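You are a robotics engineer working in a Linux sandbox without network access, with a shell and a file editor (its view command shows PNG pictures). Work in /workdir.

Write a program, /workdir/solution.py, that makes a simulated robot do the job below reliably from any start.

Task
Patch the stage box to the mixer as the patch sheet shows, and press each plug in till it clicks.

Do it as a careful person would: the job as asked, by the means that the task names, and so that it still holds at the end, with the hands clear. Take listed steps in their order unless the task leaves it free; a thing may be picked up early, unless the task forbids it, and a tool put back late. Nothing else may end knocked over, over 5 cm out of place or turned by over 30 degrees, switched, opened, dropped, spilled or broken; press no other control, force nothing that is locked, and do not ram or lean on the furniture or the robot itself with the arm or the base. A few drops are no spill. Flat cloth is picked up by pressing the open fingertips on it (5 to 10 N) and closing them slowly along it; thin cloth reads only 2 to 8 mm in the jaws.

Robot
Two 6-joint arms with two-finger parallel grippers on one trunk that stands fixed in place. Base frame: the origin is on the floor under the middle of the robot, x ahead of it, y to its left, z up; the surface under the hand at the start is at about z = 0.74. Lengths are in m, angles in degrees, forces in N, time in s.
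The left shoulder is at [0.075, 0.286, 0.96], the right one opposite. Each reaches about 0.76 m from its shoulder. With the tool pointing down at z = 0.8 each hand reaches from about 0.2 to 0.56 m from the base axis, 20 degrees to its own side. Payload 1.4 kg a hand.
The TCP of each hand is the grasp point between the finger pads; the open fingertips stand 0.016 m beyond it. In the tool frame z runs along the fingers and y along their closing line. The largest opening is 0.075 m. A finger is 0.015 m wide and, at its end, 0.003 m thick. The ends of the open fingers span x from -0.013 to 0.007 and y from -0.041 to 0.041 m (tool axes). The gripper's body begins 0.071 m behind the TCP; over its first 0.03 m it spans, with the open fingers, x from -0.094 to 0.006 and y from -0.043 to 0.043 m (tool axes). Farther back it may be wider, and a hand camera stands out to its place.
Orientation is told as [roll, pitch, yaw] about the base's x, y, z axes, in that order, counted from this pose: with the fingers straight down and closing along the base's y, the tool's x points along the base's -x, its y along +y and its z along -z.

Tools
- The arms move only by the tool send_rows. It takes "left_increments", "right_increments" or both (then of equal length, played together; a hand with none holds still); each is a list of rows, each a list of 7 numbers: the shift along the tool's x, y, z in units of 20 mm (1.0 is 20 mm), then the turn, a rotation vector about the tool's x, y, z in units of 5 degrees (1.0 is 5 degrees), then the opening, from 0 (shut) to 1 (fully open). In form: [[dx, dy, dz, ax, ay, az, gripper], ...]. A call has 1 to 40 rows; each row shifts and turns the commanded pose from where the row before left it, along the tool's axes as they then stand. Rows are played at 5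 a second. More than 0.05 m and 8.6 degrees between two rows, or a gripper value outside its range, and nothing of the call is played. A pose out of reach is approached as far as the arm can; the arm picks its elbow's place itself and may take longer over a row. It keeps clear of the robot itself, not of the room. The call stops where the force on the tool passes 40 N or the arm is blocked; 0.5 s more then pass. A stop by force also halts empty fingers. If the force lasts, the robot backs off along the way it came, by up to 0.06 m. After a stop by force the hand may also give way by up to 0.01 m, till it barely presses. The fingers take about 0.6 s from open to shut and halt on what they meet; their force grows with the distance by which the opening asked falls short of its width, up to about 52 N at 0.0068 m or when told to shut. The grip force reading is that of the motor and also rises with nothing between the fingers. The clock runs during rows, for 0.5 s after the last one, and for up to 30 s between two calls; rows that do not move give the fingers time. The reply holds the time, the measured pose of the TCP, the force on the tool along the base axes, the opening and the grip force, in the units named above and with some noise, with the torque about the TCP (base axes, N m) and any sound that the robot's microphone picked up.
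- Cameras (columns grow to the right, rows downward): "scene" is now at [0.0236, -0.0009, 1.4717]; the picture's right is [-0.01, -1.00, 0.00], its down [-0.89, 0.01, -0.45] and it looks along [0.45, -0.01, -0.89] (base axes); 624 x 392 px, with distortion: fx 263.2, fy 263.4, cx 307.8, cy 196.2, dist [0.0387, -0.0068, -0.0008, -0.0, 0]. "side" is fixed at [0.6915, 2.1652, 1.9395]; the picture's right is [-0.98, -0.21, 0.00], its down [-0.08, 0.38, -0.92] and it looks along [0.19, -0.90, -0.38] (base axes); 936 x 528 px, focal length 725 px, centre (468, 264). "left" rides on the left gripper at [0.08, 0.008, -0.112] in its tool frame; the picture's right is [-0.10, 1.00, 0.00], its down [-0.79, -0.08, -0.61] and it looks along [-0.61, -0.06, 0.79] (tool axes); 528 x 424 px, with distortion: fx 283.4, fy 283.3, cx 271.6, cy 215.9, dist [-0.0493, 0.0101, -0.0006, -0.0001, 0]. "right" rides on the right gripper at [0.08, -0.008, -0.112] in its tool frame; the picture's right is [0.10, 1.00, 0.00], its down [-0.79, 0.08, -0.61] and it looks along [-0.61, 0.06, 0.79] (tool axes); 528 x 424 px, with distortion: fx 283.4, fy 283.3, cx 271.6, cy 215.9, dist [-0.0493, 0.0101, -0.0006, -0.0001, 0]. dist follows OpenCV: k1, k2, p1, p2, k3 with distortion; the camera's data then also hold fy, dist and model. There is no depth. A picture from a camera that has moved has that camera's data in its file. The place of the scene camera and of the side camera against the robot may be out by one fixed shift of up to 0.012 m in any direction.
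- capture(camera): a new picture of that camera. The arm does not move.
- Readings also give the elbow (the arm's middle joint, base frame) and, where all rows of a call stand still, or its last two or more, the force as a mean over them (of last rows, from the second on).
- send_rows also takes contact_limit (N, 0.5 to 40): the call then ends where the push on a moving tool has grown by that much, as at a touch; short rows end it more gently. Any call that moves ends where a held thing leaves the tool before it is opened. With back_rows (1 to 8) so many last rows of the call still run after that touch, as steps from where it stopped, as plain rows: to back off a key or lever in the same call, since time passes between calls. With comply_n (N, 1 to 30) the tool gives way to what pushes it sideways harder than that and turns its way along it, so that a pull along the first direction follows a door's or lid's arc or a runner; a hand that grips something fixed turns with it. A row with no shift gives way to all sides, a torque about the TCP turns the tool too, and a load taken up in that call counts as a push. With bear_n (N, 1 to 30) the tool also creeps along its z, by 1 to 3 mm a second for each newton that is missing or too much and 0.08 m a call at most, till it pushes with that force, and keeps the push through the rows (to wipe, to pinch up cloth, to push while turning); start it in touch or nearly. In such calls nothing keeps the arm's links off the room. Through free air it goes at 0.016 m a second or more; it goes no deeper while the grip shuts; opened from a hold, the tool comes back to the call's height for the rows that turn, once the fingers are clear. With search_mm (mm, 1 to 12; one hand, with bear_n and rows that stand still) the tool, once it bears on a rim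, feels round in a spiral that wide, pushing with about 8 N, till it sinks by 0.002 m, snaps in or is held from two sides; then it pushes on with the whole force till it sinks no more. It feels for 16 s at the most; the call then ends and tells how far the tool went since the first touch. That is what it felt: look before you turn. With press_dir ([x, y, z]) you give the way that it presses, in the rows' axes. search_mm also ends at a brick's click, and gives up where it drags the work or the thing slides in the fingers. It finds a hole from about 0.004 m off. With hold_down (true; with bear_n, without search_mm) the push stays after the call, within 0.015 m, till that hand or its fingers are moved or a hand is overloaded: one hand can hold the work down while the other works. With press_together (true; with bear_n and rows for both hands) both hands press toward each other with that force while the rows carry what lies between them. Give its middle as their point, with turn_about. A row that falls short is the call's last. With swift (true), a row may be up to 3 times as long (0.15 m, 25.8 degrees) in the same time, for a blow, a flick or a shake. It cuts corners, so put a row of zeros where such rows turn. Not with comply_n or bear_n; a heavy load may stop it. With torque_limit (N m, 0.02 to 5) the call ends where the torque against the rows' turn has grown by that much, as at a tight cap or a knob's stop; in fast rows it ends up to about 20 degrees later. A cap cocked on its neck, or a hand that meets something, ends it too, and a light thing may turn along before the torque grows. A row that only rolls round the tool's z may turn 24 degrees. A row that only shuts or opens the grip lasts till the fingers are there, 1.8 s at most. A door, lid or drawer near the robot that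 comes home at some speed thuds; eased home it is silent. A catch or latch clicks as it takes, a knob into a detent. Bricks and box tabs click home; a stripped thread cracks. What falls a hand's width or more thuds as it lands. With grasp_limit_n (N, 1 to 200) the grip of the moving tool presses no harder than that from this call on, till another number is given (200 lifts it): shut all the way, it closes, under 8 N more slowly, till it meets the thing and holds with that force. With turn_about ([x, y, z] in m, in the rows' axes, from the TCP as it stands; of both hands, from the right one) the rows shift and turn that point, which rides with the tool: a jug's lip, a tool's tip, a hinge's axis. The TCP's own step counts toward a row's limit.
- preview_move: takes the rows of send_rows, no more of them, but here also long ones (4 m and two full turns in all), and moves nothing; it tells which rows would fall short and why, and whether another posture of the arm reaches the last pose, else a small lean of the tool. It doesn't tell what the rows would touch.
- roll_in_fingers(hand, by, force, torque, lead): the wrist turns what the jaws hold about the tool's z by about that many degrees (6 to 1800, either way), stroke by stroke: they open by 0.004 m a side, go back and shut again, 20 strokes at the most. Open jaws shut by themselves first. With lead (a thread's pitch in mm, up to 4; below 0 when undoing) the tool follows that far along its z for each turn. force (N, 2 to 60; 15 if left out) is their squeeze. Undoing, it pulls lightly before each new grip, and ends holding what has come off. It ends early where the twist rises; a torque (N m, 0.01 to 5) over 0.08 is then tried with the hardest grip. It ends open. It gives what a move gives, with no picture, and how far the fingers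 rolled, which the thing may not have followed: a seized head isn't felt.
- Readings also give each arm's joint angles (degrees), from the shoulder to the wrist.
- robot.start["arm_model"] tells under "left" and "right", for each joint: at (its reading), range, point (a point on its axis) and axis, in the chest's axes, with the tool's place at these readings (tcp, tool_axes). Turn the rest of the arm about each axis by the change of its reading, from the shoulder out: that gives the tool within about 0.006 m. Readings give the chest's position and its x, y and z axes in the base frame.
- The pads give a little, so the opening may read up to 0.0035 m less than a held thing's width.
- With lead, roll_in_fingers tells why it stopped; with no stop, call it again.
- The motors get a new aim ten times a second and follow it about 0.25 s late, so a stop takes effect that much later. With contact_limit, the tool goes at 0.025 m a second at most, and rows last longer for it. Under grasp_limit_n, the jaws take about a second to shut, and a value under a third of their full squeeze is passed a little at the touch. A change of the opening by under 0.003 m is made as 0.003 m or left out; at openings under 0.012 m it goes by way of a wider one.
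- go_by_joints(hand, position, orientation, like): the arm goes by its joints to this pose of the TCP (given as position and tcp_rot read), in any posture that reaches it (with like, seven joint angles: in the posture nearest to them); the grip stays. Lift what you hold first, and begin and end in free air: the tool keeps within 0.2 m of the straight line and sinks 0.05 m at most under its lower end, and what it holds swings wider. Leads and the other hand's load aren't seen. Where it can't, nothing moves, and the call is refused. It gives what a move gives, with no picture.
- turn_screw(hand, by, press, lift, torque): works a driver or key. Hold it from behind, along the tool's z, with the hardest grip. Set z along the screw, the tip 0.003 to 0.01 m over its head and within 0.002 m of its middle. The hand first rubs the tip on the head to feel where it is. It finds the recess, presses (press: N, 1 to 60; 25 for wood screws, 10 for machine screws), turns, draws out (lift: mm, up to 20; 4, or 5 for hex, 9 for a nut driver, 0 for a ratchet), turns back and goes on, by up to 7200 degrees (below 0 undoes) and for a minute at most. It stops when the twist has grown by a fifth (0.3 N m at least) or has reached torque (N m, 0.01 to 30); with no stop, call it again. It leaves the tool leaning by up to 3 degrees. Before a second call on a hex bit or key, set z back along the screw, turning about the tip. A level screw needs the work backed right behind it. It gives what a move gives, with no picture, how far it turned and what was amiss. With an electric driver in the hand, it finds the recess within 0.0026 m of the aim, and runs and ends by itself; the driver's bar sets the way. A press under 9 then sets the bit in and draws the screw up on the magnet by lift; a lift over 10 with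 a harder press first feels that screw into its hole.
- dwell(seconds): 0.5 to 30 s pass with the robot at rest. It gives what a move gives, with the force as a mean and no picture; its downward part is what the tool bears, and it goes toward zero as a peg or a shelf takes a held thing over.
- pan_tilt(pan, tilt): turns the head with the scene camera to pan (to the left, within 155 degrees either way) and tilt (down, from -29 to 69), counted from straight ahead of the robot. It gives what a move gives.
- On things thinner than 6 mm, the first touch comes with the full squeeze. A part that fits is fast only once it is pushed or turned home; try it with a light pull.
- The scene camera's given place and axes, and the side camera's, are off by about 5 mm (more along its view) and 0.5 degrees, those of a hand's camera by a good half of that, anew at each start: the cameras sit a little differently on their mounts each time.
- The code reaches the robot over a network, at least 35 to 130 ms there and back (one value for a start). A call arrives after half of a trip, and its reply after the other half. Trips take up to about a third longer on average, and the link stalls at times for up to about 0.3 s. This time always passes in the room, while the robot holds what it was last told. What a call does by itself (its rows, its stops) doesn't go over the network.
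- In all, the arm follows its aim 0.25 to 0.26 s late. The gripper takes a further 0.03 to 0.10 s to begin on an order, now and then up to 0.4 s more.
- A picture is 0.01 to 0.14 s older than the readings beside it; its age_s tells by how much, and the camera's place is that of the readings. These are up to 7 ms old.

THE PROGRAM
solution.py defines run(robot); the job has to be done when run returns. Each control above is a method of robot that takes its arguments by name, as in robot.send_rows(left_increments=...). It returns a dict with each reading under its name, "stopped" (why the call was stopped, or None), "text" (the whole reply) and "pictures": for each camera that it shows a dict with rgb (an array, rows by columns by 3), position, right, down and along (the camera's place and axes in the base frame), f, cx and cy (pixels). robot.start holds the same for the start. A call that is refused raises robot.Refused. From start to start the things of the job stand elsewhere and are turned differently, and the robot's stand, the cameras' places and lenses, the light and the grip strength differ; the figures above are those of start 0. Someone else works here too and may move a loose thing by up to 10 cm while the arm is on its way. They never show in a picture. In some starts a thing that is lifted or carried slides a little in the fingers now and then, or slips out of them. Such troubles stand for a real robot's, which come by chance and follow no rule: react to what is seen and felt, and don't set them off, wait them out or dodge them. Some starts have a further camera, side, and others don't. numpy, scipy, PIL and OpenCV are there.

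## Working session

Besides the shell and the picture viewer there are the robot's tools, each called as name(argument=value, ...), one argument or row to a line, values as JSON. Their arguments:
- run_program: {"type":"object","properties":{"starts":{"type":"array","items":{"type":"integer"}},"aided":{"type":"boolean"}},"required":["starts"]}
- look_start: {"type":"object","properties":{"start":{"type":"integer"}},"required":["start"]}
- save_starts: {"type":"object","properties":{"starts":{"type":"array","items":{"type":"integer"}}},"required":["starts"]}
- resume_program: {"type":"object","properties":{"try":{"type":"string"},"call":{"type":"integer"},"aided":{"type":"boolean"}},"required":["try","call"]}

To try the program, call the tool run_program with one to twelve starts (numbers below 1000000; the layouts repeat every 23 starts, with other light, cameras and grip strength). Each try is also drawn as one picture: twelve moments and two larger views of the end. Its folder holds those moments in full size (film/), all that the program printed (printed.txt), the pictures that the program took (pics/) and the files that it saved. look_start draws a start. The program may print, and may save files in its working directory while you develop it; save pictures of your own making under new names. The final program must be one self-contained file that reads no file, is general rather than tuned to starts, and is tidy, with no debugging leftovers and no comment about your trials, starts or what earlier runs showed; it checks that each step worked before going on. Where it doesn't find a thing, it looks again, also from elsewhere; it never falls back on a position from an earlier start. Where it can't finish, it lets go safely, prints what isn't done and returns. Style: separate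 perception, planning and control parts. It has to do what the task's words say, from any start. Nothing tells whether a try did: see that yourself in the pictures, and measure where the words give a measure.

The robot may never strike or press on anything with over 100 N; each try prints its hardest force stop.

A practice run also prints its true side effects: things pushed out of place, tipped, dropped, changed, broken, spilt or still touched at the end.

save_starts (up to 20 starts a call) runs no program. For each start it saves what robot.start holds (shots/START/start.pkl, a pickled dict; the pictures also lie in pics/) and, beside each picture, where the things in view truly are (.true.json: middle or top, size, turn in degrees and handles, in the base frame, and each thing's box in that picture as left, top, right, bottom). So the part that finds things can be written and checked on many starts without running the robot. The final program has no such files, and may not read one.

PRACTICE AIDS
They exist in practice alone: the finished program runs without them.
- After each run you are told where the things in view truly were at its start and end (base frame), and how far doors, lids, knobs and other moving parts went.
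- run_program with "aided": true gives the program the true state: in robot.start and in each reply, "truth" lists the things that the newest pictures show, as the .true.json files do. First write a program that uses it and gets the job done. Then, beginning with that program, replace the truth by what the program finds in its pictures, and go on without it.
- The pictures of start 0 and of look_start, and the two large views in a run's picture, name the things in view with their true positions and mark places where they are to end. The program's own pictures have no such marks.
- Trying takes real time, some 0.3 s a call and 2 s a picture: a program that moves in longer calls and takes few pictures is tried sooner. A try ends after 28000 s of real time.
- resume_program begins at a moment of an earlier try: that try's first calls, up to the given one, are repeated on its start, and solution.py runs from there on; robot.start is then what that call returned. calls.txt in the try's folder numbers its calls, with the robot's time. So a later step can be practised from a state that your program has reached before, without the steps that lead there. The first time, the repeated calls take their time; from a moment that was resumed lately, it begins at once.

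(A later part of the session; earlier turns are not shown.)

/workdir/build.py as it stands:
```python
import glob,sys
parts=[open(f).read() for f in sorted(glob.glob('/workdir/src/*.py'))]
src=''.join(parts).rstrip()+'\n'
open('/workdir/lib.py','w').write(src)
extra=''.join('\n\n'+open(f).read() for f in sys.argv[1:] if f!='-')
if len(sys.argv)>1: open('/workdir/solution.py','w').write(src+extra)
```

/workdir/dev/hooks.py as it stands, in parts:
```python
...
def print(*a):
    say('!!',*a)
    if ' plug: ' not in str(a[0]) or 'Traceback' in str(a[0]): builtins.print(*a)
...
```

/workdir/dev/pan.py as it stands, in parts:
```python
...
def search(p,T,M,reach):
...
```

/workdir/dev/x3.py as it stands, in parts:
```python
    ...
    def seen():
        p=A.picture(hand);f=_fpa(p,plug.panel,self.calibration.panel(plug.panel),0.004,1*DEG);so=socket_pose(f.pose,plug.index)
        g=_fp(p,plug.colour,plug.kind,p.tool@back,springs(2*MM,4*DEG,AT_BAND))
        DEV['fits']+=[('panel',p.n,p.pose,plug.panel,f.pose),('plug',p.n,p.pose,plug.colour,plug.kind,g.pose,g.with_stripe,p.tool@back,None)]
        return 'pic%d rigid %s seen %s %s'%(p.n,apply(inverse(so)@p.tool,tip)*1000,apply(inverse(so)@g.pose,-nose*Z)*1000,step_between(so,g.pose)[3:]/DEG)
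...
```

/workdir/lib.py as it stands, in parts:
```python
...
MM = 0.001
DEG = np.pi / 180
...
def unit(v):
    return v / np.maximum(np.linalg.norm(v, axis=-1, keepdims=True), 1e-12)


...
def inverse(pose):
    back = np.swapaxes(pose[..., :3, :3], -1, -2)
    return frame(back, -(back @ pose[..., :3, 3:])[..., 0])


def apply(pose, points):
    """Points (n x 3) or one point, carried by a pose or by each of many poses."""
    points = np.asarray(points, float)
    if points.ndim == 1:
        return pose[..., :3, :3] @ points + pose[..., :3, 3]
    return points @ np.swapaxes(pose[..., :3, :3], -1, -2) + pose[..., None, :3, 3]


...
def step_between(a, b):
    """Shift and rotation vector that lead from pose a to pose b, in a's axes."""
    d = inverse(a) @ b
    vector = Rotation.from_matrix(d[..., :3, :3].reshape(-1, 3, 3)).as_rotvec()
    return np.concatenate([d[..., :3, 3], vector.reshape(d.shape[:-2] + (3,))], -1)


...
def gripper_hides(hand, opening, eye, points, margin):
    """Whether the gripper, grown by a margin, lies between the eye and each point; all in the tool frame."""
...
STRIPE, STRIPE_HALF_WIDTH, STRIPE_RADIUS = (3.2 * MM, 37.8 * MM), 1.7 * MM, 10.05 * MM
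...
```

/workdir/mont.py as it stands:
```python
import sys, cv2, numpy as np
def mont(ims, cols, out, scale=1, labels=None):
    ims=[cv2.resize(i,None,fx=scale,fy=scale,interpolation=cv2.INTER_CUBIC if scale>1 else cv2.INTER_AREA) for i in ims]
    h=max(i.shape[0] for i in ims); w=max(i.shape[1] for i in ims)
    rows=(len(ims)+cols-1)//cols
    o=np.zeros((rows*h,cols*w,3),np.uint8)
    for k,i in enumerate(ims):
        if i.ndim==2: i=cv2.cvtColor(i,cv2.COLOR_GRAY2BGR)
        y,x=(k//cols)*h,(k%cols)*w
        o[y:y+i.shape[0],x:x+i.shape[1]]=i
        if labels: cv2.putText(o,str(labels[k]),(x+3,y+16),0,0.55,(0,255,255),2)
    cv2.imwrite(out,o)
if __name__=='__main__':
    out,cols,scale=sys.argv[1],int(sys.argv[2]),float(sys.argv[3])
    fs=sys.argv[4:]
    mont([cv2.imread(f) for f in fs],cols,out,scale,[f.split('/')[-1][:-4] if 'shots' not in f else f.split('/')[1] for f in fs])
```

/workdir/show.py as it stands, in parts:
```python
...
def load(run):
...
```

```bash
cd /workdir && cat src/65_grasps.py
```

```text
# ======================================================================================================================
# Planning: grasps, hand-overs and insertions
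# ======================================================================================================================
# A grasp is the tool's pose in the plug's frame. A plug goes in from a grasp of its rear with the camera facing the
# stripe. Two hands fit on one plug only if one has its rear and the other its front, so they take turns at the ends.

FRONT, REAR = 7 * MM, 35 * MM
PICK_SHAPES = [(FRONT, (90, 102, 114, 125, 135), (38, 29, 24)), (REAR, (60, 72, 85, 100), (38, 29, 24))]
CRAMPED_PICK_SHAPES = [(-1 * MM, (75, 90, 105), (29, 24)), (21 * MM, (75, 95), (29, 24)), (42 * MM, (25, 45, 70, 90), (29, 24)),
                       (TAIL + 8 * MM, (30, 50, 70, 90, 110), (26, 15, 11)), (TAIL + 20 * MM, (45, 70, 90, 110), (30, 20))]
MOVING_ASIDE = 6
TAKING_OPENING, LEAVING_OPENING, BACK_OFF = 44 * MM, 32 * MM, 50 * MM


def grasp_pose(along, lean, bearing, depth=10 * MM):
    """The fingers cross the plug's axis `along` it and reach `depth` past it. They lean from the way the nose points
    by `lean` (below 0: with the camera toward the cord) and come from `bearing` round the axis, counted from the stripe."""
    rotation = turn((bearing + np.pi * (lean < 0)) * Z) @ turn((np.pi - lean) * Y)
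    crossing = np.array([1.5 * MM, 0, FINGERTIP - (depth - 5.5 * MM * abs(np.cos(lean))) / abs(np.sin(lean))])
    return frame(rotation, along * Z - rotation @ crossing)


def holds_rear(grasp):
    return apply(grasp, 8 * MM * Z)[2] > (FRONT + REAR) / 2


def holds_cord(grasp):
    return apply(grasp, 8 * MM * Z)[2] > TAIL


def stands_in(pose, socket):
    """Whether a plug at a pose stands in a socket, home or not."""
    return separation(pose, socket)[0] < 0.02 and pose[2, 2] > np.cos(15 * DEG)


REAR_BEARINGS = np.array([0, 15, -15, 30, -30, 45, -45, 75, -75, 110, -110, 145, -145, 180]) * DEG
REAR_GRASPS = np.array([grasp_pose(REAR, lean * DEG, bearing) for lean in (32, 45) for bearing in REAR_BEARINGS]
                       + [grasp_pose(REAR + 3 * MM, 19 * DEG, bearing) for bearing in REAR_BEARINGS[:7]])
FRONT_GRASPS = np.array([grasp_pose(FRONT, lean * DEG, bearing * DEG) for lean in (-100, -120, -140)
                         for bearing in range(0, 360, 30)])


def meeting_poses(count=14000):
    """Poses of a plug in the air between the hands."""
    random = np.random.default_rng(0)
    return frame(Rotation.random(count, random).as_matrix(), random.uniform((0.3, -0.26, 0.92), (0.48, 0.26, 1.05), (count, 3)))


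def posture_cost(hand, tools):
    """How awkward tool poses are: near a joint limit, near the trunk or low; infinite out of reach."""
    margin = solve_joints(hand, tools)[1]
    camera, wrist = apply(tools, CAMERA_MOUNT[hand][:3, 3]), apply(tools, -TCP_FROM_WRIST)
    lowest = np.minimum(camera[..., 2], wrist[..., 2] - 0.04)
    cost = (0.5 * ramp(margin, 35 * DEG, 8 * DEG) + ramp(np.minimum(camera[..., 0], wrist[..., 0]), 0.2, 0.15)
            + 0.5 * ramp(lowest, 0.93, 0.85))
    return np.where(margin > 8 * DEG, cost, np.inf)


def gap_to_neighbours(spines, neighbours):
    """The least distance of each set of points from any of the neighbouring points."""
    return np.linalg.norm(spines[:, :, None] - neighbours, axis=-1).min((1, 2), initial=1.0)


def drape_cost(hangs, grasp):
    """How far a cord that hangs these ways, in the plug's frame, comes to lie over the gripper, where it may hook on.
    From a grasp of the rear it is to fall straight out of the slot between the fingers."""
    fingers = grasp[:3, 2]
    if not holds_rear(grasp):
        return 0.5 * ramp(hangs @ fingers, 0, -0.7)
    return 1.2 * ramp(hangs @ unit(unit(Z - fingers[2] * fingers) + 0.85 * fingers), 0.9, 0.3)


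def grasps_gap(giver, held, grasps):
    """The least distance between the two grippers while each of the grasps takes over from the one held."""
    taker, gaps = OTHER[giver], []
    for back, away, openings in ((0.025, 0, (HELD_OPENING, TAKING_OPENING)), (0, 0, (HELD_OPENING, TAKING_OPENING)),
                                 (0, 0, (HELD_OPENING, HELD_OPENING)), (0, 0, (LEAVING_OPENING, HELD_OPENING)),
                                 (0, 0.025, (LEAVING_OPENING, HELD_OPENING))):
        relative = shift(z=away) @ inverse(held) @ grasps @ shift(z=-back)
        for hand, pose, opening, others in ((giver, relative, *openings), (taker, inverse(relative), *openings[::-1])):
            gaps.append(gripper_gap(hand, opening, apply(pose, gripper_points(OTHER[hand], round(others / MM)))).min(1))
    return np.min(gaps, 0)


def pairing_costs(giver, held, grasps):
    """How ill each of the grasps suits the one held: the grippers must not touch, and the taker has to see the plug."""
    gaps, costs = grasps_gap(giver, held, grasps), np.full(len(grasps), np.inf)
    eyes = apply(grasps @ shift(z=-0.03), CAMERA_MOUNT[OTHER[giver]][:3, 3])
    for k in np.flatnonzero(gaps > 3 * MM):
        near_side = PLUG_SPINE + PLUG_RADIUS * unit(eyes[k] * (1, 1, 0))
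        hidden = gripper_hides(giver, HELD_OPENING, apply(inverse(held), eyes[k]), apply(inverse(held), near_side), MM)
        costs[k] = ramp(gaps[k], 10 * MM, 3 * MM) + 2 * ramp(hidden.mean(), 0.45, 0.7)
    return costs


class GraspPlanner:
    """Finds the cheapest way, through hand-overs, from a grasp of a plug to its socket."""

    MEETINGS = meeting_poses()
    known_costs, known_pairings = {}, {}

    def __init__(self, room, socket, leash, setbacks, failed_meetings):
        """After setbacks the choices get a random part, so that what has failed is not simply tried again."""
        self.room, self.socket, self.leash, self.failed_meetings = room, socket, leash, failed_meetings
        self.random, self.doubt = np.random.default_rng(setbacks), min(0.5 * setbacks, 2.5)
        self.place_costs, self.hangs = self.place_cost(self.MEETINGS), self.hang(self.MEETINGS)
        self.values = {}

    def whim(self):
        return self.random.uniform(0, self.doubt)

    def hang(self, poses):
        """The way that the cord takes once it has left the plug, in the plug's frame."""
        to_leash = (self.leash.point - apply(poses, TAIL * Z)) / CORD_LENGTH
        ways = unit(2 * to_leash * np.linalg.norm(to_leash, axis=-1, keepdims=True) - Z)
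        return (ways[:, None] @ poses[:, :3, :3])[:, 0]

    def leash_cost(self, poses):
        to_leash = self.leash.point - apply(poses, TAIL * Z)
        lead = np.linalg.norm(to_leash, axis=-1) + 0.03 * (1 - (unit(to_leash) * poses[..., :3, 2]).sum(-1))
        return ramp(self.leash.length - lead, 0.08, 0.01) + ramp(self.leash.length - lead, 0, -0.015) + 0.3 * (1 - poses[..., 0, 2])

    def place_cost(self, poses):
        """How ill a plug's poses suit a hand-over; a cord that doubles back along the plug gets between the fingers."""
        costs = self.leash_cost(poses) + 0.15 * separation(poses, self.socket)[1] + ramp(self.hang(poses)[:, 2], -0.35, -0.75)
        for failed in self.failed_meetings:
            distance, angle = separation(failed, poses)
            costs += np.exp(-(distance / 0.15) ** 2 - (angle / (40 * DEG)) ** 2)
        return costs

    def insertion_cost(self, hand, grasp):
        """Infinite where the plug cannot be put in, and seen going in, from this grasp."""
        camera = apply(grasp, CAMERA_MOUNT[hand][:3, 3])
        bearing = np.arctan2(-camera[1], -camera[0])
        if abs(bearing) > 58 * DEG or not 0.035 < camera[2] < 0.145 or not holds_rear(grasp):
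            return np.inf
        joints, margins = solve_joints(hand, np.array([shift(z=-3 * MM), shift(z=0.045)]) @ self.socket @ grasp)
        if margins.min() < 4 * DEG:
            return np.inf
        gap = self.room.gap(Posture(hand, joints, LEAVING_OPENING)).min()
        if gap < 2 * MM:
            return np.inf
        to_body = self.room.pushing_aim(hand, self.socket @ grasp, inverse(grasp)[:3, 3], -28 * Z)[1]
        to_leash = unit((apply(inverse(self.socket), self.leash.point)) * (1, 1, 0))
        to_cords = self.room.gap_to_cords(apply(self.socket, np.outer((1, 0.8, 0.6), camera)))
        return (ramp(margins.min(), 25 * DEG, 4 * DEG) + ramp(gap, 12 * MM, 2 * MM) + 0.6 * ramp(abs(bearing), 0, 50 * DEG)
                + 2 * ramp(to_body, 0.015, 0) + 1.5 * ramp(to_cords[0], 0.07, 0.025) + ramp(to_cords.min(), 0.04, 0.01)
                + 1.5 * ramp(camera[2], 0.125, 0.06) * np.clip((0.12 - to_cords.min()) / 0.05, 0, 1)
                + ramp(unit(camera * (1, 1, 0)) @ to_leash, 0, 0.9))

    def meeting_costs(self, hand, grasp, remember):
        key = hand, grasp.tobytes()
        costs = self.known_costs.get(key)
        if costs is None:
            costs = posture_cost(hand, self.MEETINGS @ grasp).astype(np.float32)
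        if remember:
            self.known_costs[key] = costs
        return costs + drape_cost(self.hangs, grasp)

    def hand_overs(self, giver, held, depth, remember=False):
        """The grasps that can take over from the one held, each with the cost from here to the socket, best first."""
        taker, grasps = OTHER[giver], FRONT_GRASPS if holds_rear(held) else REAR_GRASPS
        onward = np.array([self.value(taker, grasp, depth - 1, True) for grasp in grasps])
        if not np.isfinite(onward).any():
            return []
        key = giver, held.tobytes()
        pairings = self.known_pairings[key] if key in self.known_pairings else pairing_costs(giver, held, grasps)
        if remember:
            self.known_pairings[key] = pairings
        giving = self.meeting_costs(giver, held, remember) + self.place_costs
        options = [(1 + rest + (giving + self.meeting_costs(taker, grasp, True)).min(), grasp)
                   for grasp, rest in zip(grasps, pairings + onward) if rest < np.inf]
        return sorted((option for option in options if option[0] < np.inf), key=lambda option: option[0])

    def value(self, hand, grasp, depth=3, remember=False):
        """The cost from a grasp to the socket, with at most so many hand-overs."""
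        key = hand, grasp.tobytes(), depth
        if key not in self.values:
            cost = self.insertion_cost(hand, grasp) if depth < 2 else self.value(hand, grasp, depth - 2, remember)
            if depth > 0 and cost > 2.5 + 1.5 * (depth > 1) and holds_rear(grasp) == (depth % 2 == 0):
                cost = min([cost] + [option[0] for option in self.hand_overs(hand, grasp, depth, remember)[:1]])
            self.values[key] = cost
        return self.values[key]

    def cost_to_go(self, hand, grasp):
        return self.value(hand, grasp, 2 if holds_rear(grasp) else 3)

    def meeting(self, giver, held, grasp, near=None):
        """The best pose of the plug for a hand-over (rather near the given one), and its cost."""
        taker = OTHER[giver]

        def costs_of(poses):
            costs = posture_cost(giver, poses @ held) + posture_cost(taker, poses @ grasp) + self.place_cost(poses)
            costs += 0.3 * (posture_cost(giver, poses @ held @ shift(z=-BACK_OFF)) + posture_cost(taker, poses @ grasp @ shift(z=-BACK_OFF)))
            costs += drape_cost(self.hang(poses), held) + drape_cost(self.hang(poses), grasp)
            if near is not None:
                distance, angle = separation(near, poses)
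                costs += 3 * distance + 0.3 * angle
            return costs

        def checked(poses, count):
            costs = costs_of(poses)
            order = [k for k in np.argsort(costs)[:count] if costs[k] < np.inf]
            poses, costs = poses[order], costs[order]
            for back in (0, BACK_OFF) if order else ():
                giving, taking = (Posture(hand, solve_joints(hand, poses @ tool @ shift(z=-back))[0], TAKING_OPENING)
                                  for hand, tool in ((giver, held), (taker, grasp)))
                links = np.linalg.norm(giving.balls[:, :, None] - taking.balls[:, None], axis=-1).min((1, 2)) - 0.085
                gap = np.min([links, self.room.gap(giving), self.room.gap(taking), giving.gap_to_points(taking.balls, taking.radii),
                              taking.gap_to_points(giving.balls, giving.radii)], 0)
                costs = costs + np.where(gap > 0.012, 0.5 * ramp(gap, 0.04, 0.012), np.inf)
                costs += 3 * (self.room.depth_in_cords(giving) + self.room.depth_in_cords(taking))
            order = np.argsort(costs)
            return poses[order], costs[order]

        poses, costs = checked(self.MEETINGS if near is None else np.concatenate([near[None], self.MEETINGS]), 60)
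        for size in (1.0, 0.6, 0.3):
            if len(poses):
                seeds = np.repeat(poses[:6], 150, 0)
                steps = self.random.normal(0, size, (len(seeds), 6)) * ([0.025] * 3 + [0.2] * 3)
                steps[::150] = 0
                poses, costs = checked(seeds @ step_pose(steps), 50)
        return (poses[0], costs[0]) if len(poses) else (None, np.inf)

    def next_hand_over(self, giver, held, near=None):
        """The other hand's grasp and the plug's pose for the next hand-over."""
        best, least = None, np.inf
        options = self.hand_overs(giver, held, 2 if holds_rear(held) else 3)
        giving = self.meeting_costs(giver, held, False) + self.place_costs
        for number, (cost, grasp) in enumerate(options[:12]):
            if number >= 4 and best is not None:
                break
            pose, meeting_cost = self.meeting(giver, held, grasp, near)
            cost += self.whim() + meeting_cost - (giving + self.meeting_costs(OTHER[giver], grasp, True)).min()
            if cost < least:
                best, least = (grasp, pose), cost
        if best is None:
            raise Trouble("no way to pass the plug to the other hand")
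        return best

    def upright_place(self, hand, held, now):
        """Joint angles at which the plug is turned as for its socket while its cord can still swing clear under it."""
        poses = frame(self.socket[:3, :3], self.MEETINGS[:1500, :3, 3] - 0.04 * Z)
        joints, margins = solve_joints(hand, poses @ held)
        costs = (self.leash_cost(poses) + 2 * separation(now, poses)[0] + 0.5 * ramp(margins, 20 * DEG, 5 * DEG)
                 + 3 * np.linalg.norm((poses[:, :3, 3] + 0.05 * X - self.leash.point)[:, :2], axis=1))
        order = np.argsort(np.where(margins > 4 * DEG, costs, np.inf))[:300]
        posture = Posture(hand, joints[order], HELD_OPENING, held)
        gap = np.minimum(self.room.gap(posture), posture.gap_to_arm(Posture(OTHER[hand], PARKING[OTHER[hand]], FULL_OPENING)))
        return joints[order[np.argmin(costs[order] + 5 * ramp(gap, 0.035, 0.015) + 20 * self.room.depth_in_cords(posture))]]

    def landing_place(self, side, neighbours):
        """A pose for the lead's other end, to one side of the panels: in the open, and where its cord will not drag it."""
        spots = apply(self.room.calibration.panel("stage box"), box_corners(
            np.arange(-0.2, 0, 0.02), side * np.arange(0.2, 0.4, 0.015), [PLUG_RADIUS - PANEL_HEIGHT]))
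        ways = (self.socket[:3, 3] - spots)[:, :2]
        poses = lying_poses(spots, np.arctan2(ways[:, 1], ways[:, 0]))
        spines = apply(poses, PLUG_SPINE)
        costs = (ramp(np.linalg.norm(ways, axis=1), 0.26, 0.36) + ramp(self.room.gap_to_panels(spines).min(1), 0.1, 0.05)
                 + ramp(spots[:, 0], 0.45, 0.55) + 3 * ramp(gap_to_neighbours(spines, neighbours), 0.08, 0.04))
        return poses[costs.argmin()]

    def hoist(self, hand, held, now, landing):
        """Joint angles at which the whole lead hangs over a landing place, and those at which its lower end lies there."""
        places = apply(landing, np.outer((-0.06, TAIL + 0.03), Z)) + np.outer((CORD_LENGTH + 0.1, CORD_LENGTH - 0.1), Z)
        poses = np.array([frame(self.MEETINGS[:3000, :3, :3], place) @ shift(z=-TAIL - 0.04) for place in places])
        hangs, joints = -poses[0, :, 2, :3], solve_joints(hand, poses @ held)[0]
        costs = (posture_cost(hand, poses @ held).sum(0) + ramp(hangs @ held[:3, 2], 0.1, -0.4) + ramp(hangs[:, 2], 0.5, -0.2)
                 + 0.4 * separation(now, poses[0])[1])
        for k in np.argsort(costs)[:100]:
            if costs[k] < np.inf and self.room.gap(Posture(hand, joints[:, k], HELD_OPENING, held)).min() > 0.025:
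                return joints[:, k]
        return []

    def picks(self, pose, neighbours, failed):
        """Ways to pick up a plug at a pose, as (cost, hand, grasp, opening), best first. `neighbours` are points in
        other plugs that lie about, and `failed` are grasps that did not work. Where the plug lies cramped it may be
        taken anywhere, even by its cord, to be moved aside first."""
        if stands_in(pose, self.socket):
            return sorted(((self.insertion_cost(hand, grasp) + self.whim(), hand, grasp, LEAVING_OPENING) for hand in HANDS
                           for grasp in REAR_GRASPS if self.insertion_cost(hand, grasp) < np.inf), key=lambda option: option[0])
        ranked = []
        for shapes in (PICK_SHAPES, CRAMPED_PICK_SHAPES):
            if ranked and ranked[0][0] < 5.5:
                break
            options = sorted((option for shape in shapes for option in self.picks_of_shape(pose, neighbours, *shape)),
                             key=lambda option: option[0])
            for cost, hand, grasp, opening in options:
                if cost < (ranked[0][0] - 1 if ranked else np.inf):
                    cost += sum(2.5 * np.exp(-(np.linalg.norm(grasp[:3, 3] - other[:3, 3]) / 0.01) ** 2) for other in failed)
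                    cost += MOVING_ASIDE + 1 if holds_cord(grasp) else min(self.cost_to_go(hand, grasp), MOVING_ASIDE)
                    ranked = sorted(ranked + [(cost, hand, grasp, opening)], key=lambda option: option[0])
        return ranked

    def picks_of_shape(self, pose, neighbours, along, leans, openings):
        up, lying, crossing = np.arctan2(-pose[2, 1], -pose[2, 0]), abs(pose[2, 2]) < 0.3, apply(pose, along * Z)
        room_below = crossing[2] - self.room.ground(crossing) - 1.0 * MM
        leans, tilts = (a.ravel() * DEG for a in np.meshgrid(np.outer(leans, (1, -1)), (0, 13, -13, 25, -25) if lying
                                                              else (0, 30, -30, 60, -60, 90, -90)))
        grasps = np.array([grasp_pose(along, lean, up + tilt, np.clip(room_below - 0.012 * abs(np.sin(tilt)), 5 * MM, 0.01))
                           for lean, tilt in zip(leans, tilts)])
        tools = np.stack([pose @ grasps, pose @ grasps @ shift(z=-0.022), pose @ grasps @ shift(z=-BACK_OFF),
                          shift(z=0.06) @ pose @ grasps])
        for hand in HANDS:
            joints, margins = solve_joints(hand, tools)
            usable = np.flatnonzero(margins.min(0) > 4 * DEG)
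            if len(usable):
                crowding = np.array([self.crowding(Posture(hand, joints[:3, usable].reshape(-1, 6), opening * MM), neighbours)
                                     .reshape(3, -1).max(0) + 0.4 * rank ** 2 for rank, opening in enumerate(openings)])
                costs = (crowding.min(0) + ramp(margins[:, usable].min(0), 15 * DEG, 4 * DEG)
                         + np.abs(tilts[usable]) * (3 if lying else 0.5) + 1.5 * ramp(np.abs(leans[usable]), 110 * DEG, 160 * DEG))
                for k, cost, rank in zip(usable, costs, crowding.argmin(0)):
                    yield cost + self.whim(), hand, grasps[k], openings[rank] * MM

    def crowding(self, posture, neighbours):
        """The cost of how near an arm, down at the table, comes to other things."""
        gap = np.minimum(self.room.gap(posture), self.room.height(posture, tips=False))
        to_plugs = posture.gap_to_points(neighbours, PLUG_RADIUS) if len(neighbours) else 1
        cost = ramp(gap, 0.01, 1 * MM) + ramp(gap, 0, -2 * MM) + np.minimum(1.5 * ramp(to_plugs, 5 * MM, 1 * MM), 14)
        return np.where(gap > -7 * MM, cost, np.inf)

    def way_aside(self, pose, neighbours):
        """A level shift that takes a plug to a nearby open place on the table."""
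        ways = (np.arange(0.04, 0.3, 0.02)[:, None, None] * ring(np.arange(24) * 15 * DEG)).reshape(-1, 3)
        spines = apply(pose, PLUG_SPINE) * (1, 1, 0) + (self.room.calibration.table() + PLUG_RADIUS) * Z + ways[:, None]
        costs = (4 * np.linalg.norm(ways, axis=1) + 3 * ramp(self.room.gap_to_panels(spines).min(1), 0.07, 0.03)
                 + ramp(self.leash.length - np.linalg.norm(spines[:, -1] - self.leash.point, axis=1), 0.07, 0.02)
                 + 5 * ramp(np.abs(apply(inverse(self.room.calibration.panel("mixer")), spines)[..., 0] + 0.04).max(1), 0.09, 0.13)
                 + 2 * ramp(gap_to_neighbours(spines, neighbours), 0.06, 0.03))
        return ways[costs.argmin()]

    def resting_place(self, hand, held, now, neighbours):
        """A pose beside the mixer at which the plug can be let go, lying or with its nose on the table."""
        count, table = 3000, self.room.calibration.table()
        slopes = self.random.uniform(0, 75 * DEG, count)
        spots = self.random.uniform((-0.1, 0.21, 0), (0.05, 0.33, 0), (count, 3))
        spots[::2, 1] *= -1
        spots = apply(self.room.calibration.panel("mixer"), spots)
        spots[:, 2] = table + 3 * MM + PLUG_RADIUS * np.cos(slopes) + 0.045 * np.sin(slopes)
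        poses = (lying_poses(spots, self.random.uniform(-np.pi, np.pi, count), slopes)
                 @ frame(turn_about(Z, self.random.normal(-np.arctan2(held[1, 2], held[0, 2]), 25 * DEG, count))))
        joints, margins = solve_joints(hand, np.stack([poses @ held, poses @ held @ shift(z=-BACK_OFF)]))
        distance, angle = separation(now, poses)
        costs = self.leash_cost(poses) + ramp(margins.min(0), 20 * DEG, 5 * DEG) + slopes + 3 * distance + 0.2 * angle
        costs += ramp(gap_to_neighbours(spots[:, None], neighbours), 0.07, 0.04)
        for k in [k for k in np.argsort(costs) if margins[:, k].min() > 4 * DEG][:600]:
            if self.crowding(Posture(hand, joints[:, k], LEAVING_OPENING), neighbours).max() < 1:
                return poses[k]
        raise Trouble("no place to put the plug down")
```

```bash
cd /workdir && cat > t62.py <<'E'
import re,glob,sys
rows=[]
for f in sorted(glob.glob('runs/02[036]_*/log.txt')+glob.glob('runs/03*_*/log.txt')):
    L=open(f).read().split('\n')
    idx=[i for i,l in enumerate(L) if l.startswith('> insert')]
    for i in idx:
        j=next((k for k in range(i+1,len(L)) if L[k].startswith(('>','!!'))),len(L)-1)
        blk=L[i:j+1]
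        fits=[l for l in blk if re.search(r'pic\d+ \w+ fit',l)]
        sg=[l for l in blk if 'study_grasp' in l]
        if not fits or not sg: continue
        m=re.search(r'b(-?\d+) f(-?\d+)',sg[0])
        prev=[l for l in L[max(0,i-4):i] if re.search(r'pic\d+ \w+ fit',l)]
        st=''.join(re.search(r'st(\d)',l).group(1) for l in fits[:6])
        rows.append((abs(int(m.group(2))),f.split('/')[1],blk[0][9:22],m.group(1),(re.search(r'st(\d)',prev[-1]).group(1) if prev else '-')+'|'+st,'snap' if any('snap' in l for l in blk) else 'NO',blk[-1][:60] if blk[-1].startswith('!!') else ''))
import collections
print(len(rows),collections.Counter((r[0]//10*10,r[5]) for r in rows).most_common())
for r in sorted(rows):
    if r[0]>38 or r[4][2]=='0': print(r)
E
python3 t62.py
```

```text
555 [((10, 'snap'), 150), ((0, 'snap'), 145), ((30, 'snap'), 70), ((0, 'NO'), 36), ((40, 'snap'), 36), ((10, 'NO'), 34), ((20, 'snap'), 30), ((20, 'NO'), 16), ((30, 'NO'), 13), ((40, 'NO'), 8), ((50, 'snap'), 8), ((50, 'NO'), 6), ((170, 'NO'), 1), ((60, 'NO'), 1), ((60, 'snap'), 1)]
(10, '023_start45', 'orange female', '20', '1|01111', 'snap', '')
(12, '020_start29', 'red female pl', '45', '1|001111', 'snap', '')
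(12, '020_start32', 'yellow female', '52', '-|00111', 'NO', '!! yellow female plug: the stage box is not where it was')
(16, '020_start24', 'yellow female', '48', '-|0000', 'NO', '!! yellow female plug: the stage box is not where it was')
(16, '020_start24', 'yellow female', '48', '-|0000', 'NO', '!! yellow female plug: the stage box is not where it was')
(16, '020_start24', 'yellow female', '48', '1|0000', 'NO', '!! yellow female plug: the stage box is not where it was')
(17, '023_start41', 'blue male plu', '31', '1|000111', 'snap', '')
(39, '020_start26', 'red female pl', '47', '1|011111', 'NO', '!! red female plug: the stage box is not where it was')
(40, '020_start24', 'yellow male p', '30', '1|111111', 'snap', '')
(40, '023_start44', 'blue female p', '48', '1|111111', 'snap', '')
(40, '026_start60', 'orange male p', '45', '1|111111', 'snap', '')
(41, '026_start60', 'orange female', '18', '1|111000', 'snap', '')
(41, '032_start78', 'blue male plu', '46', '1|111111', 'snap', '')
(42, '020_start31', 'red female pl', '50', '1|111111', 'snap', '')
(42, '023_start37', 'yellow male p', '21', '1|11111', 'snap', '')
(42, '023_start42', 'yellow male p', '46', '1|111111', 'snap', '')
(42, '026_start49', 'yellow male p', '43', '1|111111', 'snap', '')
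(42, '026_start54', 'yellow male p', '24', '1|111111', 'NO', '!! yellow male plug: the yellow male plug does not go in')
(43, '020_start31', 'blue female p', '48', '1|111111', 'snap', '')
(43, '023_start39', 'blue female p', '48', '1|111111', 'snap', '')
(44, '020_start30', 'red female pl', '44', '-|1', 'NO', '!! red female plug: the stage box is not where it was')
(44, '026_start49', 'red female pl', '45', '1|111111', 'snap', '')
(44, '032_start62', 'blue male plu', '34', '1|111111', 'snap', '')
(44, '032_start62', 'green male pl', '19', '1|111111', 'snap', '')
(44, '032_start65', 'orange male p', '44', '1|111111', 'snap', '')
(45, '020_start26', 'red female pl', '49', '1|111111', 'NO', '')
(45, '020_start30', 'red female pl', '45', '-|111111', 'snap', '')
(45, '020_start30', 'red female pl', '46', '1|11', 'NO', '!! red female plug: the left hand did not get to its place')
(45, '020_start31', 'orange female', '48', '1|111111', 'snap', '')
(45, '020_start35', 'orange male p', '47', '1|111111', 'snap', '')
(45, '023_start43', 'red female pl', '32', '1|111111', 'snap', '')
(46, '020_start24', 'yellow female', '48', '-|11', 'NO', '!! yellow female plug: the stage box is not where it was')
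(46, '020_start24', 'yellow female', '53', '1|11', 'NO', '!! yellow female plug: the stage box is not where it was')
(46, '026_start58', 'green male pl', '45', '1|111111', 'snap', '')
(46, '026_start58', 'orange male p', '32', '1|111111', 'snap', '')
(46, '032_start77', 'orange male p', '45', '1|111111', 'snap', '')
(46, '032_start77', 'red male plug', '18', '1|111111', 'snap', '')
(46, '032_start81', 'blue male plu', '47', '1|111111', 'snap', '')
(46, '032_start83', 'red male plug', '23', '1|111111', 'snap', '')
(46, '032_start83', 'yellow male p', '44', '1|111111', 'snap', '')
(47, '020_start24', 'yellow female', '49', '-|11', 'NO', '!! yellow female plug: the stage box is not where it was')
(47, '026_start52', 'orange male p', '45', '1|111111', 'snap', '')
(47, '026_start54', 'orange male p', '45', '1|111111', 'snap', '')
(47, '026_start56', 'orange male p', '44', '1|111111', 'snap', '')
(47, '030_start55', 'red male plug', '47', '1|111111', 'snap', '!! SEATED 7')
(47, '032_start64', 'orange male p', '47', '1|111111', 'snap', '')
(47, '032_start78', 'yellow male p', '20', '1|100000', 'snap', '')
(48, '026_start51', 'orange male p', '47', '1|111111', 'snap', '')
(49, '020_start25', 'yellow male p', '46', '1|111111', 'snap', '')
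(49, '020_start34', 'yellow male p', '33', '1|111111', 'snap', '')
(49, '023_start37', 'blue female p', '35', '1|11', 'NO', '')
(49, '023_start45', 'blue female p', '48', '1|11111', 'snap', '')
(51, '026_start49', 'orange male p', '45', '1|111111', 'snap', '')
(51, '026_start52', 'blue male plu', '23', '1|111111', 'snap', '')
(51, '032_start59', 'orange male p', '44', '1|111111', 'snap', '')
(51, '032_start61', 'orange male p', '45', '1|111111', 'snap', '')
(52, '032_start63', 'orange male p', '44', '1|111111', 'snap', '')
(52, '032_start73', 'yellow male p', '19', '0|000000', 'NO', '!! yellow male plug: the right hand did not get to its place')
(53, '020_start26', 'red female pl', '46', '1|001', 'NO', '!! red female plug: the left hand did not get to its place')
(53, '026_start55', 'orange male p', '31', '1|111111', 'snap', '')
(55, '020_start31', 'red male plug', '34', '-|011111', 'snap', '')
(56, '026_start60', 'orange male p', '34', '1|1', 'NO', '!! orange male plug: the orange male plug has turned in the ')
(56, '032_start73', 'yellow male p', '19', '-|000000', 'NO', '!! yellow male plug: the right hand did not get to its place')
(57, '032_start73', 'yellow male p', '20', '-|000', 'NO', '!! yellow male plug: the mixer is not where it was')
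(59, '020_start32', 'orange male p', '33', '1|111111', 'snap', '')
(59, '023_start50', 'red female pl', '34', '1|1', 'NO', '!! red female plug: the stage box is not where it was')
(60, '032_start66', 'orange male p', '19', '1|111111', 'snap', '')
(64, '026_start56', 'orange male p', '44', '1|1', 'NO', '!! orange male plug: the orange male plug has turned in the ')
(178, '020_start30', 'red female pl', '47', '-|0', 'NO', '!! red female plug: the left arm refused a move: the rows mu')
```

```bash
cd /workdir && python3 - <<'E'
import cv2,glob,numpy as np
fs=sorted(glob.glob('runs/032_start73/pics/*.png'))
print(fs[140:146])
def g(n): return cv2.imread([f for f in fs if f.split('/')[-1].startswith('%03d'%n)][0])
a=[cv2.resize(g(n)[y:y+130,x:x+80],None,fx=4,fy=4,interpolation=cv2.INTER_CUBIC) for n,x,y in ((144,225,70),(145,225,90),(146,230,110),(149,230,110))]
cv2.imwrite('v/a.png',np.hstack(a))
E
```

```text
['runs/032_start73/pics/417_right.png', 'runs/032_start73/pics/423_right.png', 'runs/032_start73/pics/426_right.png', 'runs/032_start73/pics/428_right.png', 'runs/032_start73/pics/431_right.png', 'runs/032_start73/pics/433_right.png']Traceback (most recent call last):
  File "<stdin>", line 5, in <module>
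  File "<stdin>", line 4, in g
IndexError: list index out of range
```

View /workdir/v/a.png

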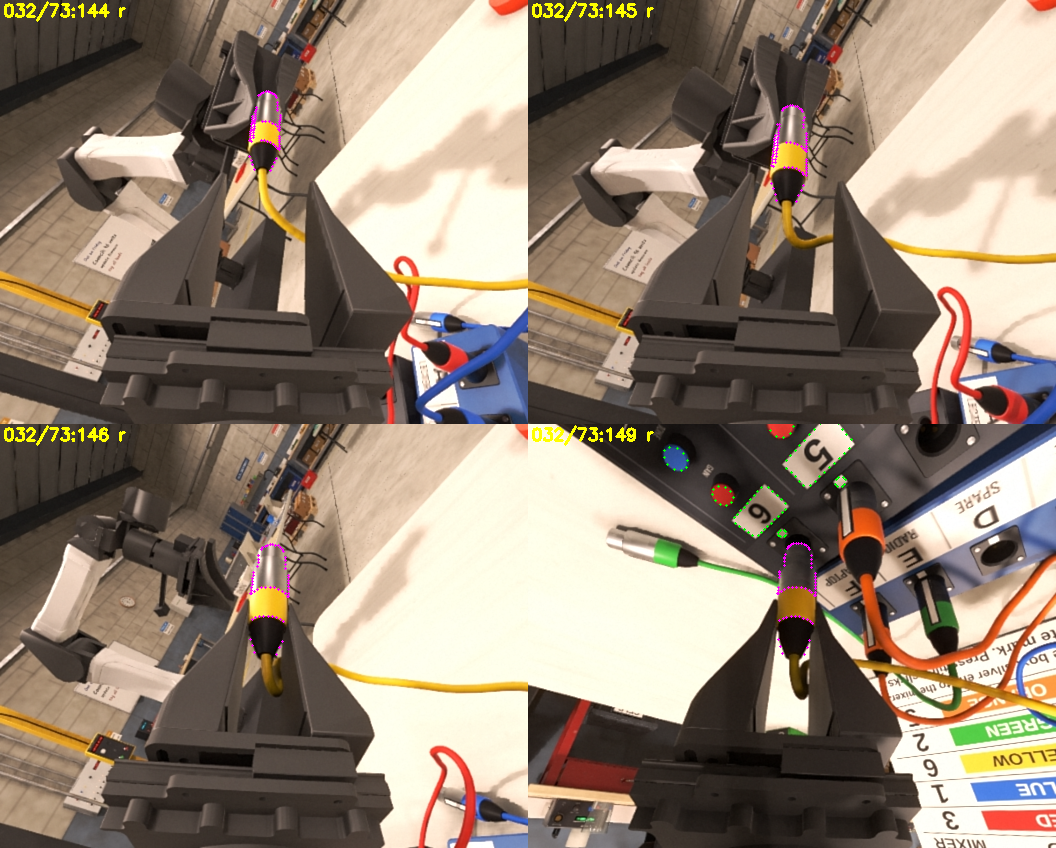

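```bash
cd /workdir && cat show.py | head -30 && python3 - <<'E'
import cv2,glob,numpy as np
from show import load
L,pic,d=load('032_start73')
a=[cv2.resize(pic(n).rgb[y:y+130,x:x+80,::-1],None,fx=4,fy=4,interpolation=cv2.INTER_CUBIC) for n,x,y in ((144,225,70),(145,225,90),(146,230,110),(149,230,110))]
cv2.imwrite('v/a.png',np.hstack(a))
E
```

```text
"""python3 show.py RUN pics... [-s scale] [-c cols] [-z (crop round the fit)] [-r raw]"""
from lib import *
import pickle,sys,glob,json
from mont import mont
def load(run):
    d=glob.glob(f'runs/{int(run):03d}_start*')[0] if str(run).isdigit() else glob.glob(f'runs/{run}*')[0]
    L=pickle.load(open(d+'/log.pkl','rb'))
    files=sorted((f for f in glob.glob(d+'/pics/*.png') if not f.split('/')[-1].startswith('000')),key=lambda f:int(f.split('/')[-1].split('_')[0]))
    files=[f for f in files if f.endswith(('left.png','right.png'))]
    def pic(n):
        f=files[n-1];j=json.load(open(f[:-4]+'.json'));m=L['pics'][n]
        p=Picture(dict(rgb=cv2.imread(f)[...,::-1],f=m['focal'][0],fy=m['focal'][1],cx=m['centre'][0],cy=m['centre'][1],dist=m['distortion'],right=X,down=Y,along=Z,position=np.zeros(3)))
        p.pose,p.grippers,p.hand,p.read,p.n=m['pose'],m['grippers'],m['hand'],m['read'],n;p.tool=p.grippers[0][1]
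        return p
    return L,pic,d
def dots(im,px,sc,col):
    for q in px: cv2.circle(im,tuple(int(round(x)) for x in np.clip((q+.5)*sc-.5,-50,5000)),1,col,-1)
if __name__=='__main__':
    a=sys.argv[2:];opt=lambda k,d:float(a.pop(a.index(k)+1)) if k in a else d
    sc=opt('-s',1.5);cols=int(opt('-c',2));zoom='-z' in a;raw='-r' in a
    ns=[]
    for x in a:
        if x[0]!='-': ns+=list(range(int(x.split(':')[0]),int(x.split(':')[-1])+1))
    L,pic,d=load(sys.argv[1]);ims=[]
    for n in ns:
        p=pic(n);im=cv2.resize(np.ascontiguousarray(p.rgb[...,::-1]),None,fx=sc,fy=sc,interpolation=cv2.INTER_CUBIC);c=np.array([264,150])
        for f in L['fits']:
            if f[1]!=n: continue
            p.pose=f[2]
            if f[0]=='plug':
```

View /workdir/v/a.png

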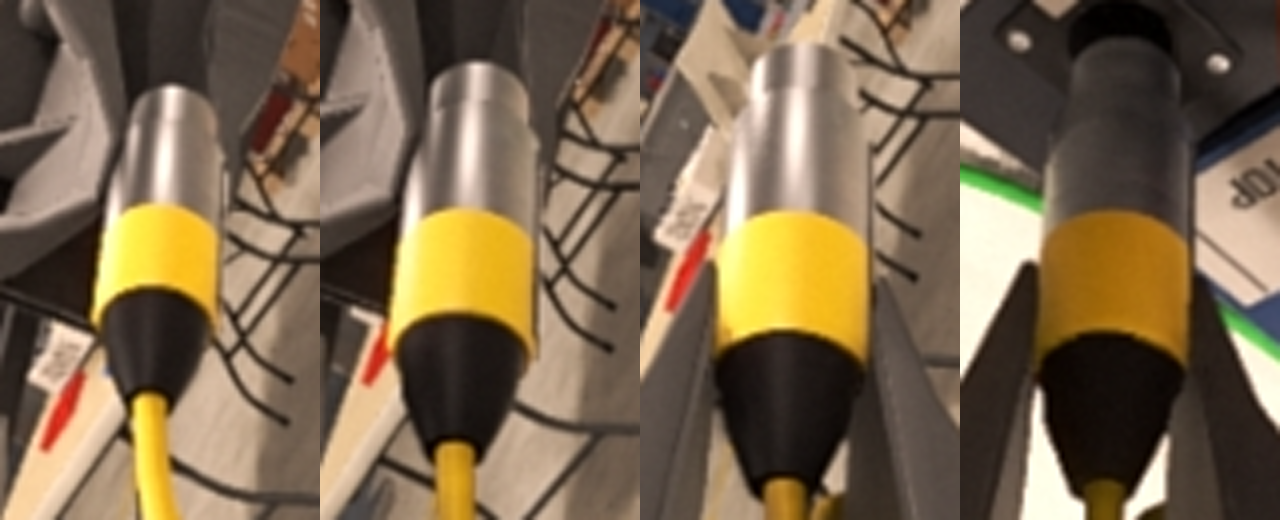

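```bash
cd /workdir && python3 build.py >/dev/null && cat > t63.py <<'E'
from lib import *
import pickle,glob,collections
C=collections.defaultdict(lambda:[0,0])
for d in sorted(glob.glob('runs/032_*')+glob.glob('runs/026_*')):
    L=pickle.load(open(d+'/log.pkl','rb'))
    F=[f for f in L['fits'] if f[0]=='plug' and f[7] is not None]
    last={}
    for f in F: last[f[1],f[3],f[4]]=f
    F=list(last.values())
    for a,b,c in zip(F,F[1:],F[2:]):
        if a[3:5]==b[3:5]==c[3:5] and a[6] and c[6] and c[1]-a[1]==2 and abs(step_between(c[7],c[5])[5])<25*DEG:
            m=L['pics'][b[1]]
            pts=apply(b[5],np.linspace(*STRIPE,6)[:,None]*Z-STRIPE_RADIUS*X);seen=np.ones(6,bool)
            for hand,tool,op in m['grippers']:
                back=inverse(tool);seen&=~gripper_hides(hand,op,apply(back,b[2][:3,3]),apply(back,pts),MM)
            if seen.mean()<0.8: continue
            e=unit(apply(inverse(b[5]),b[2][:3,3])-0.02*Z)
            bear=abs(np.arctan2(-e[1],-e[0]))/DEG;el=np.arcsin(np.hypot(*e[:2]))/DEG
            k=(int(min(el,69)//10*10),int(min(max(bear,29),89)//10*10));C[k][0]+=b[6];C[k][1]+=1
for k in sorted(C): print(k,C[k])
E
python3 t63.py
```

```text
(20, 20) [27, 27]
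(20, 30) [1, 1]
(20, 50) [1, 1]
(20, 60) [1, 1]
(20, 80) [0, 2]
(30, 20) [97, 97]
(30, 30) [7, 7]
(30, 40) [4, 4]
(30, 50) [3, 3]
(30, 60) [1, 1]
(30, 80) [0, 6]
(40, 20) [270, 270]
(40, 30) [39, 39]
(40, 40) [20, 21]
(40, 50) [9, 9]
(50, 20) [322, 323]
(50, 30) [50, 50]
(50, 40) [32, 33]
(50, 50) [10, 11]
(50, 60) [3, 3]
(50, 80) [0, 1]
(60, 20) [955, 957]
(60, 30) [236, 237]
(60, 40) [145, 145]
(60, 50) [38, 39]
(60, 60) [56, 57]
(60, 70) [5, 7]
(60, 80) [0, 4]
```

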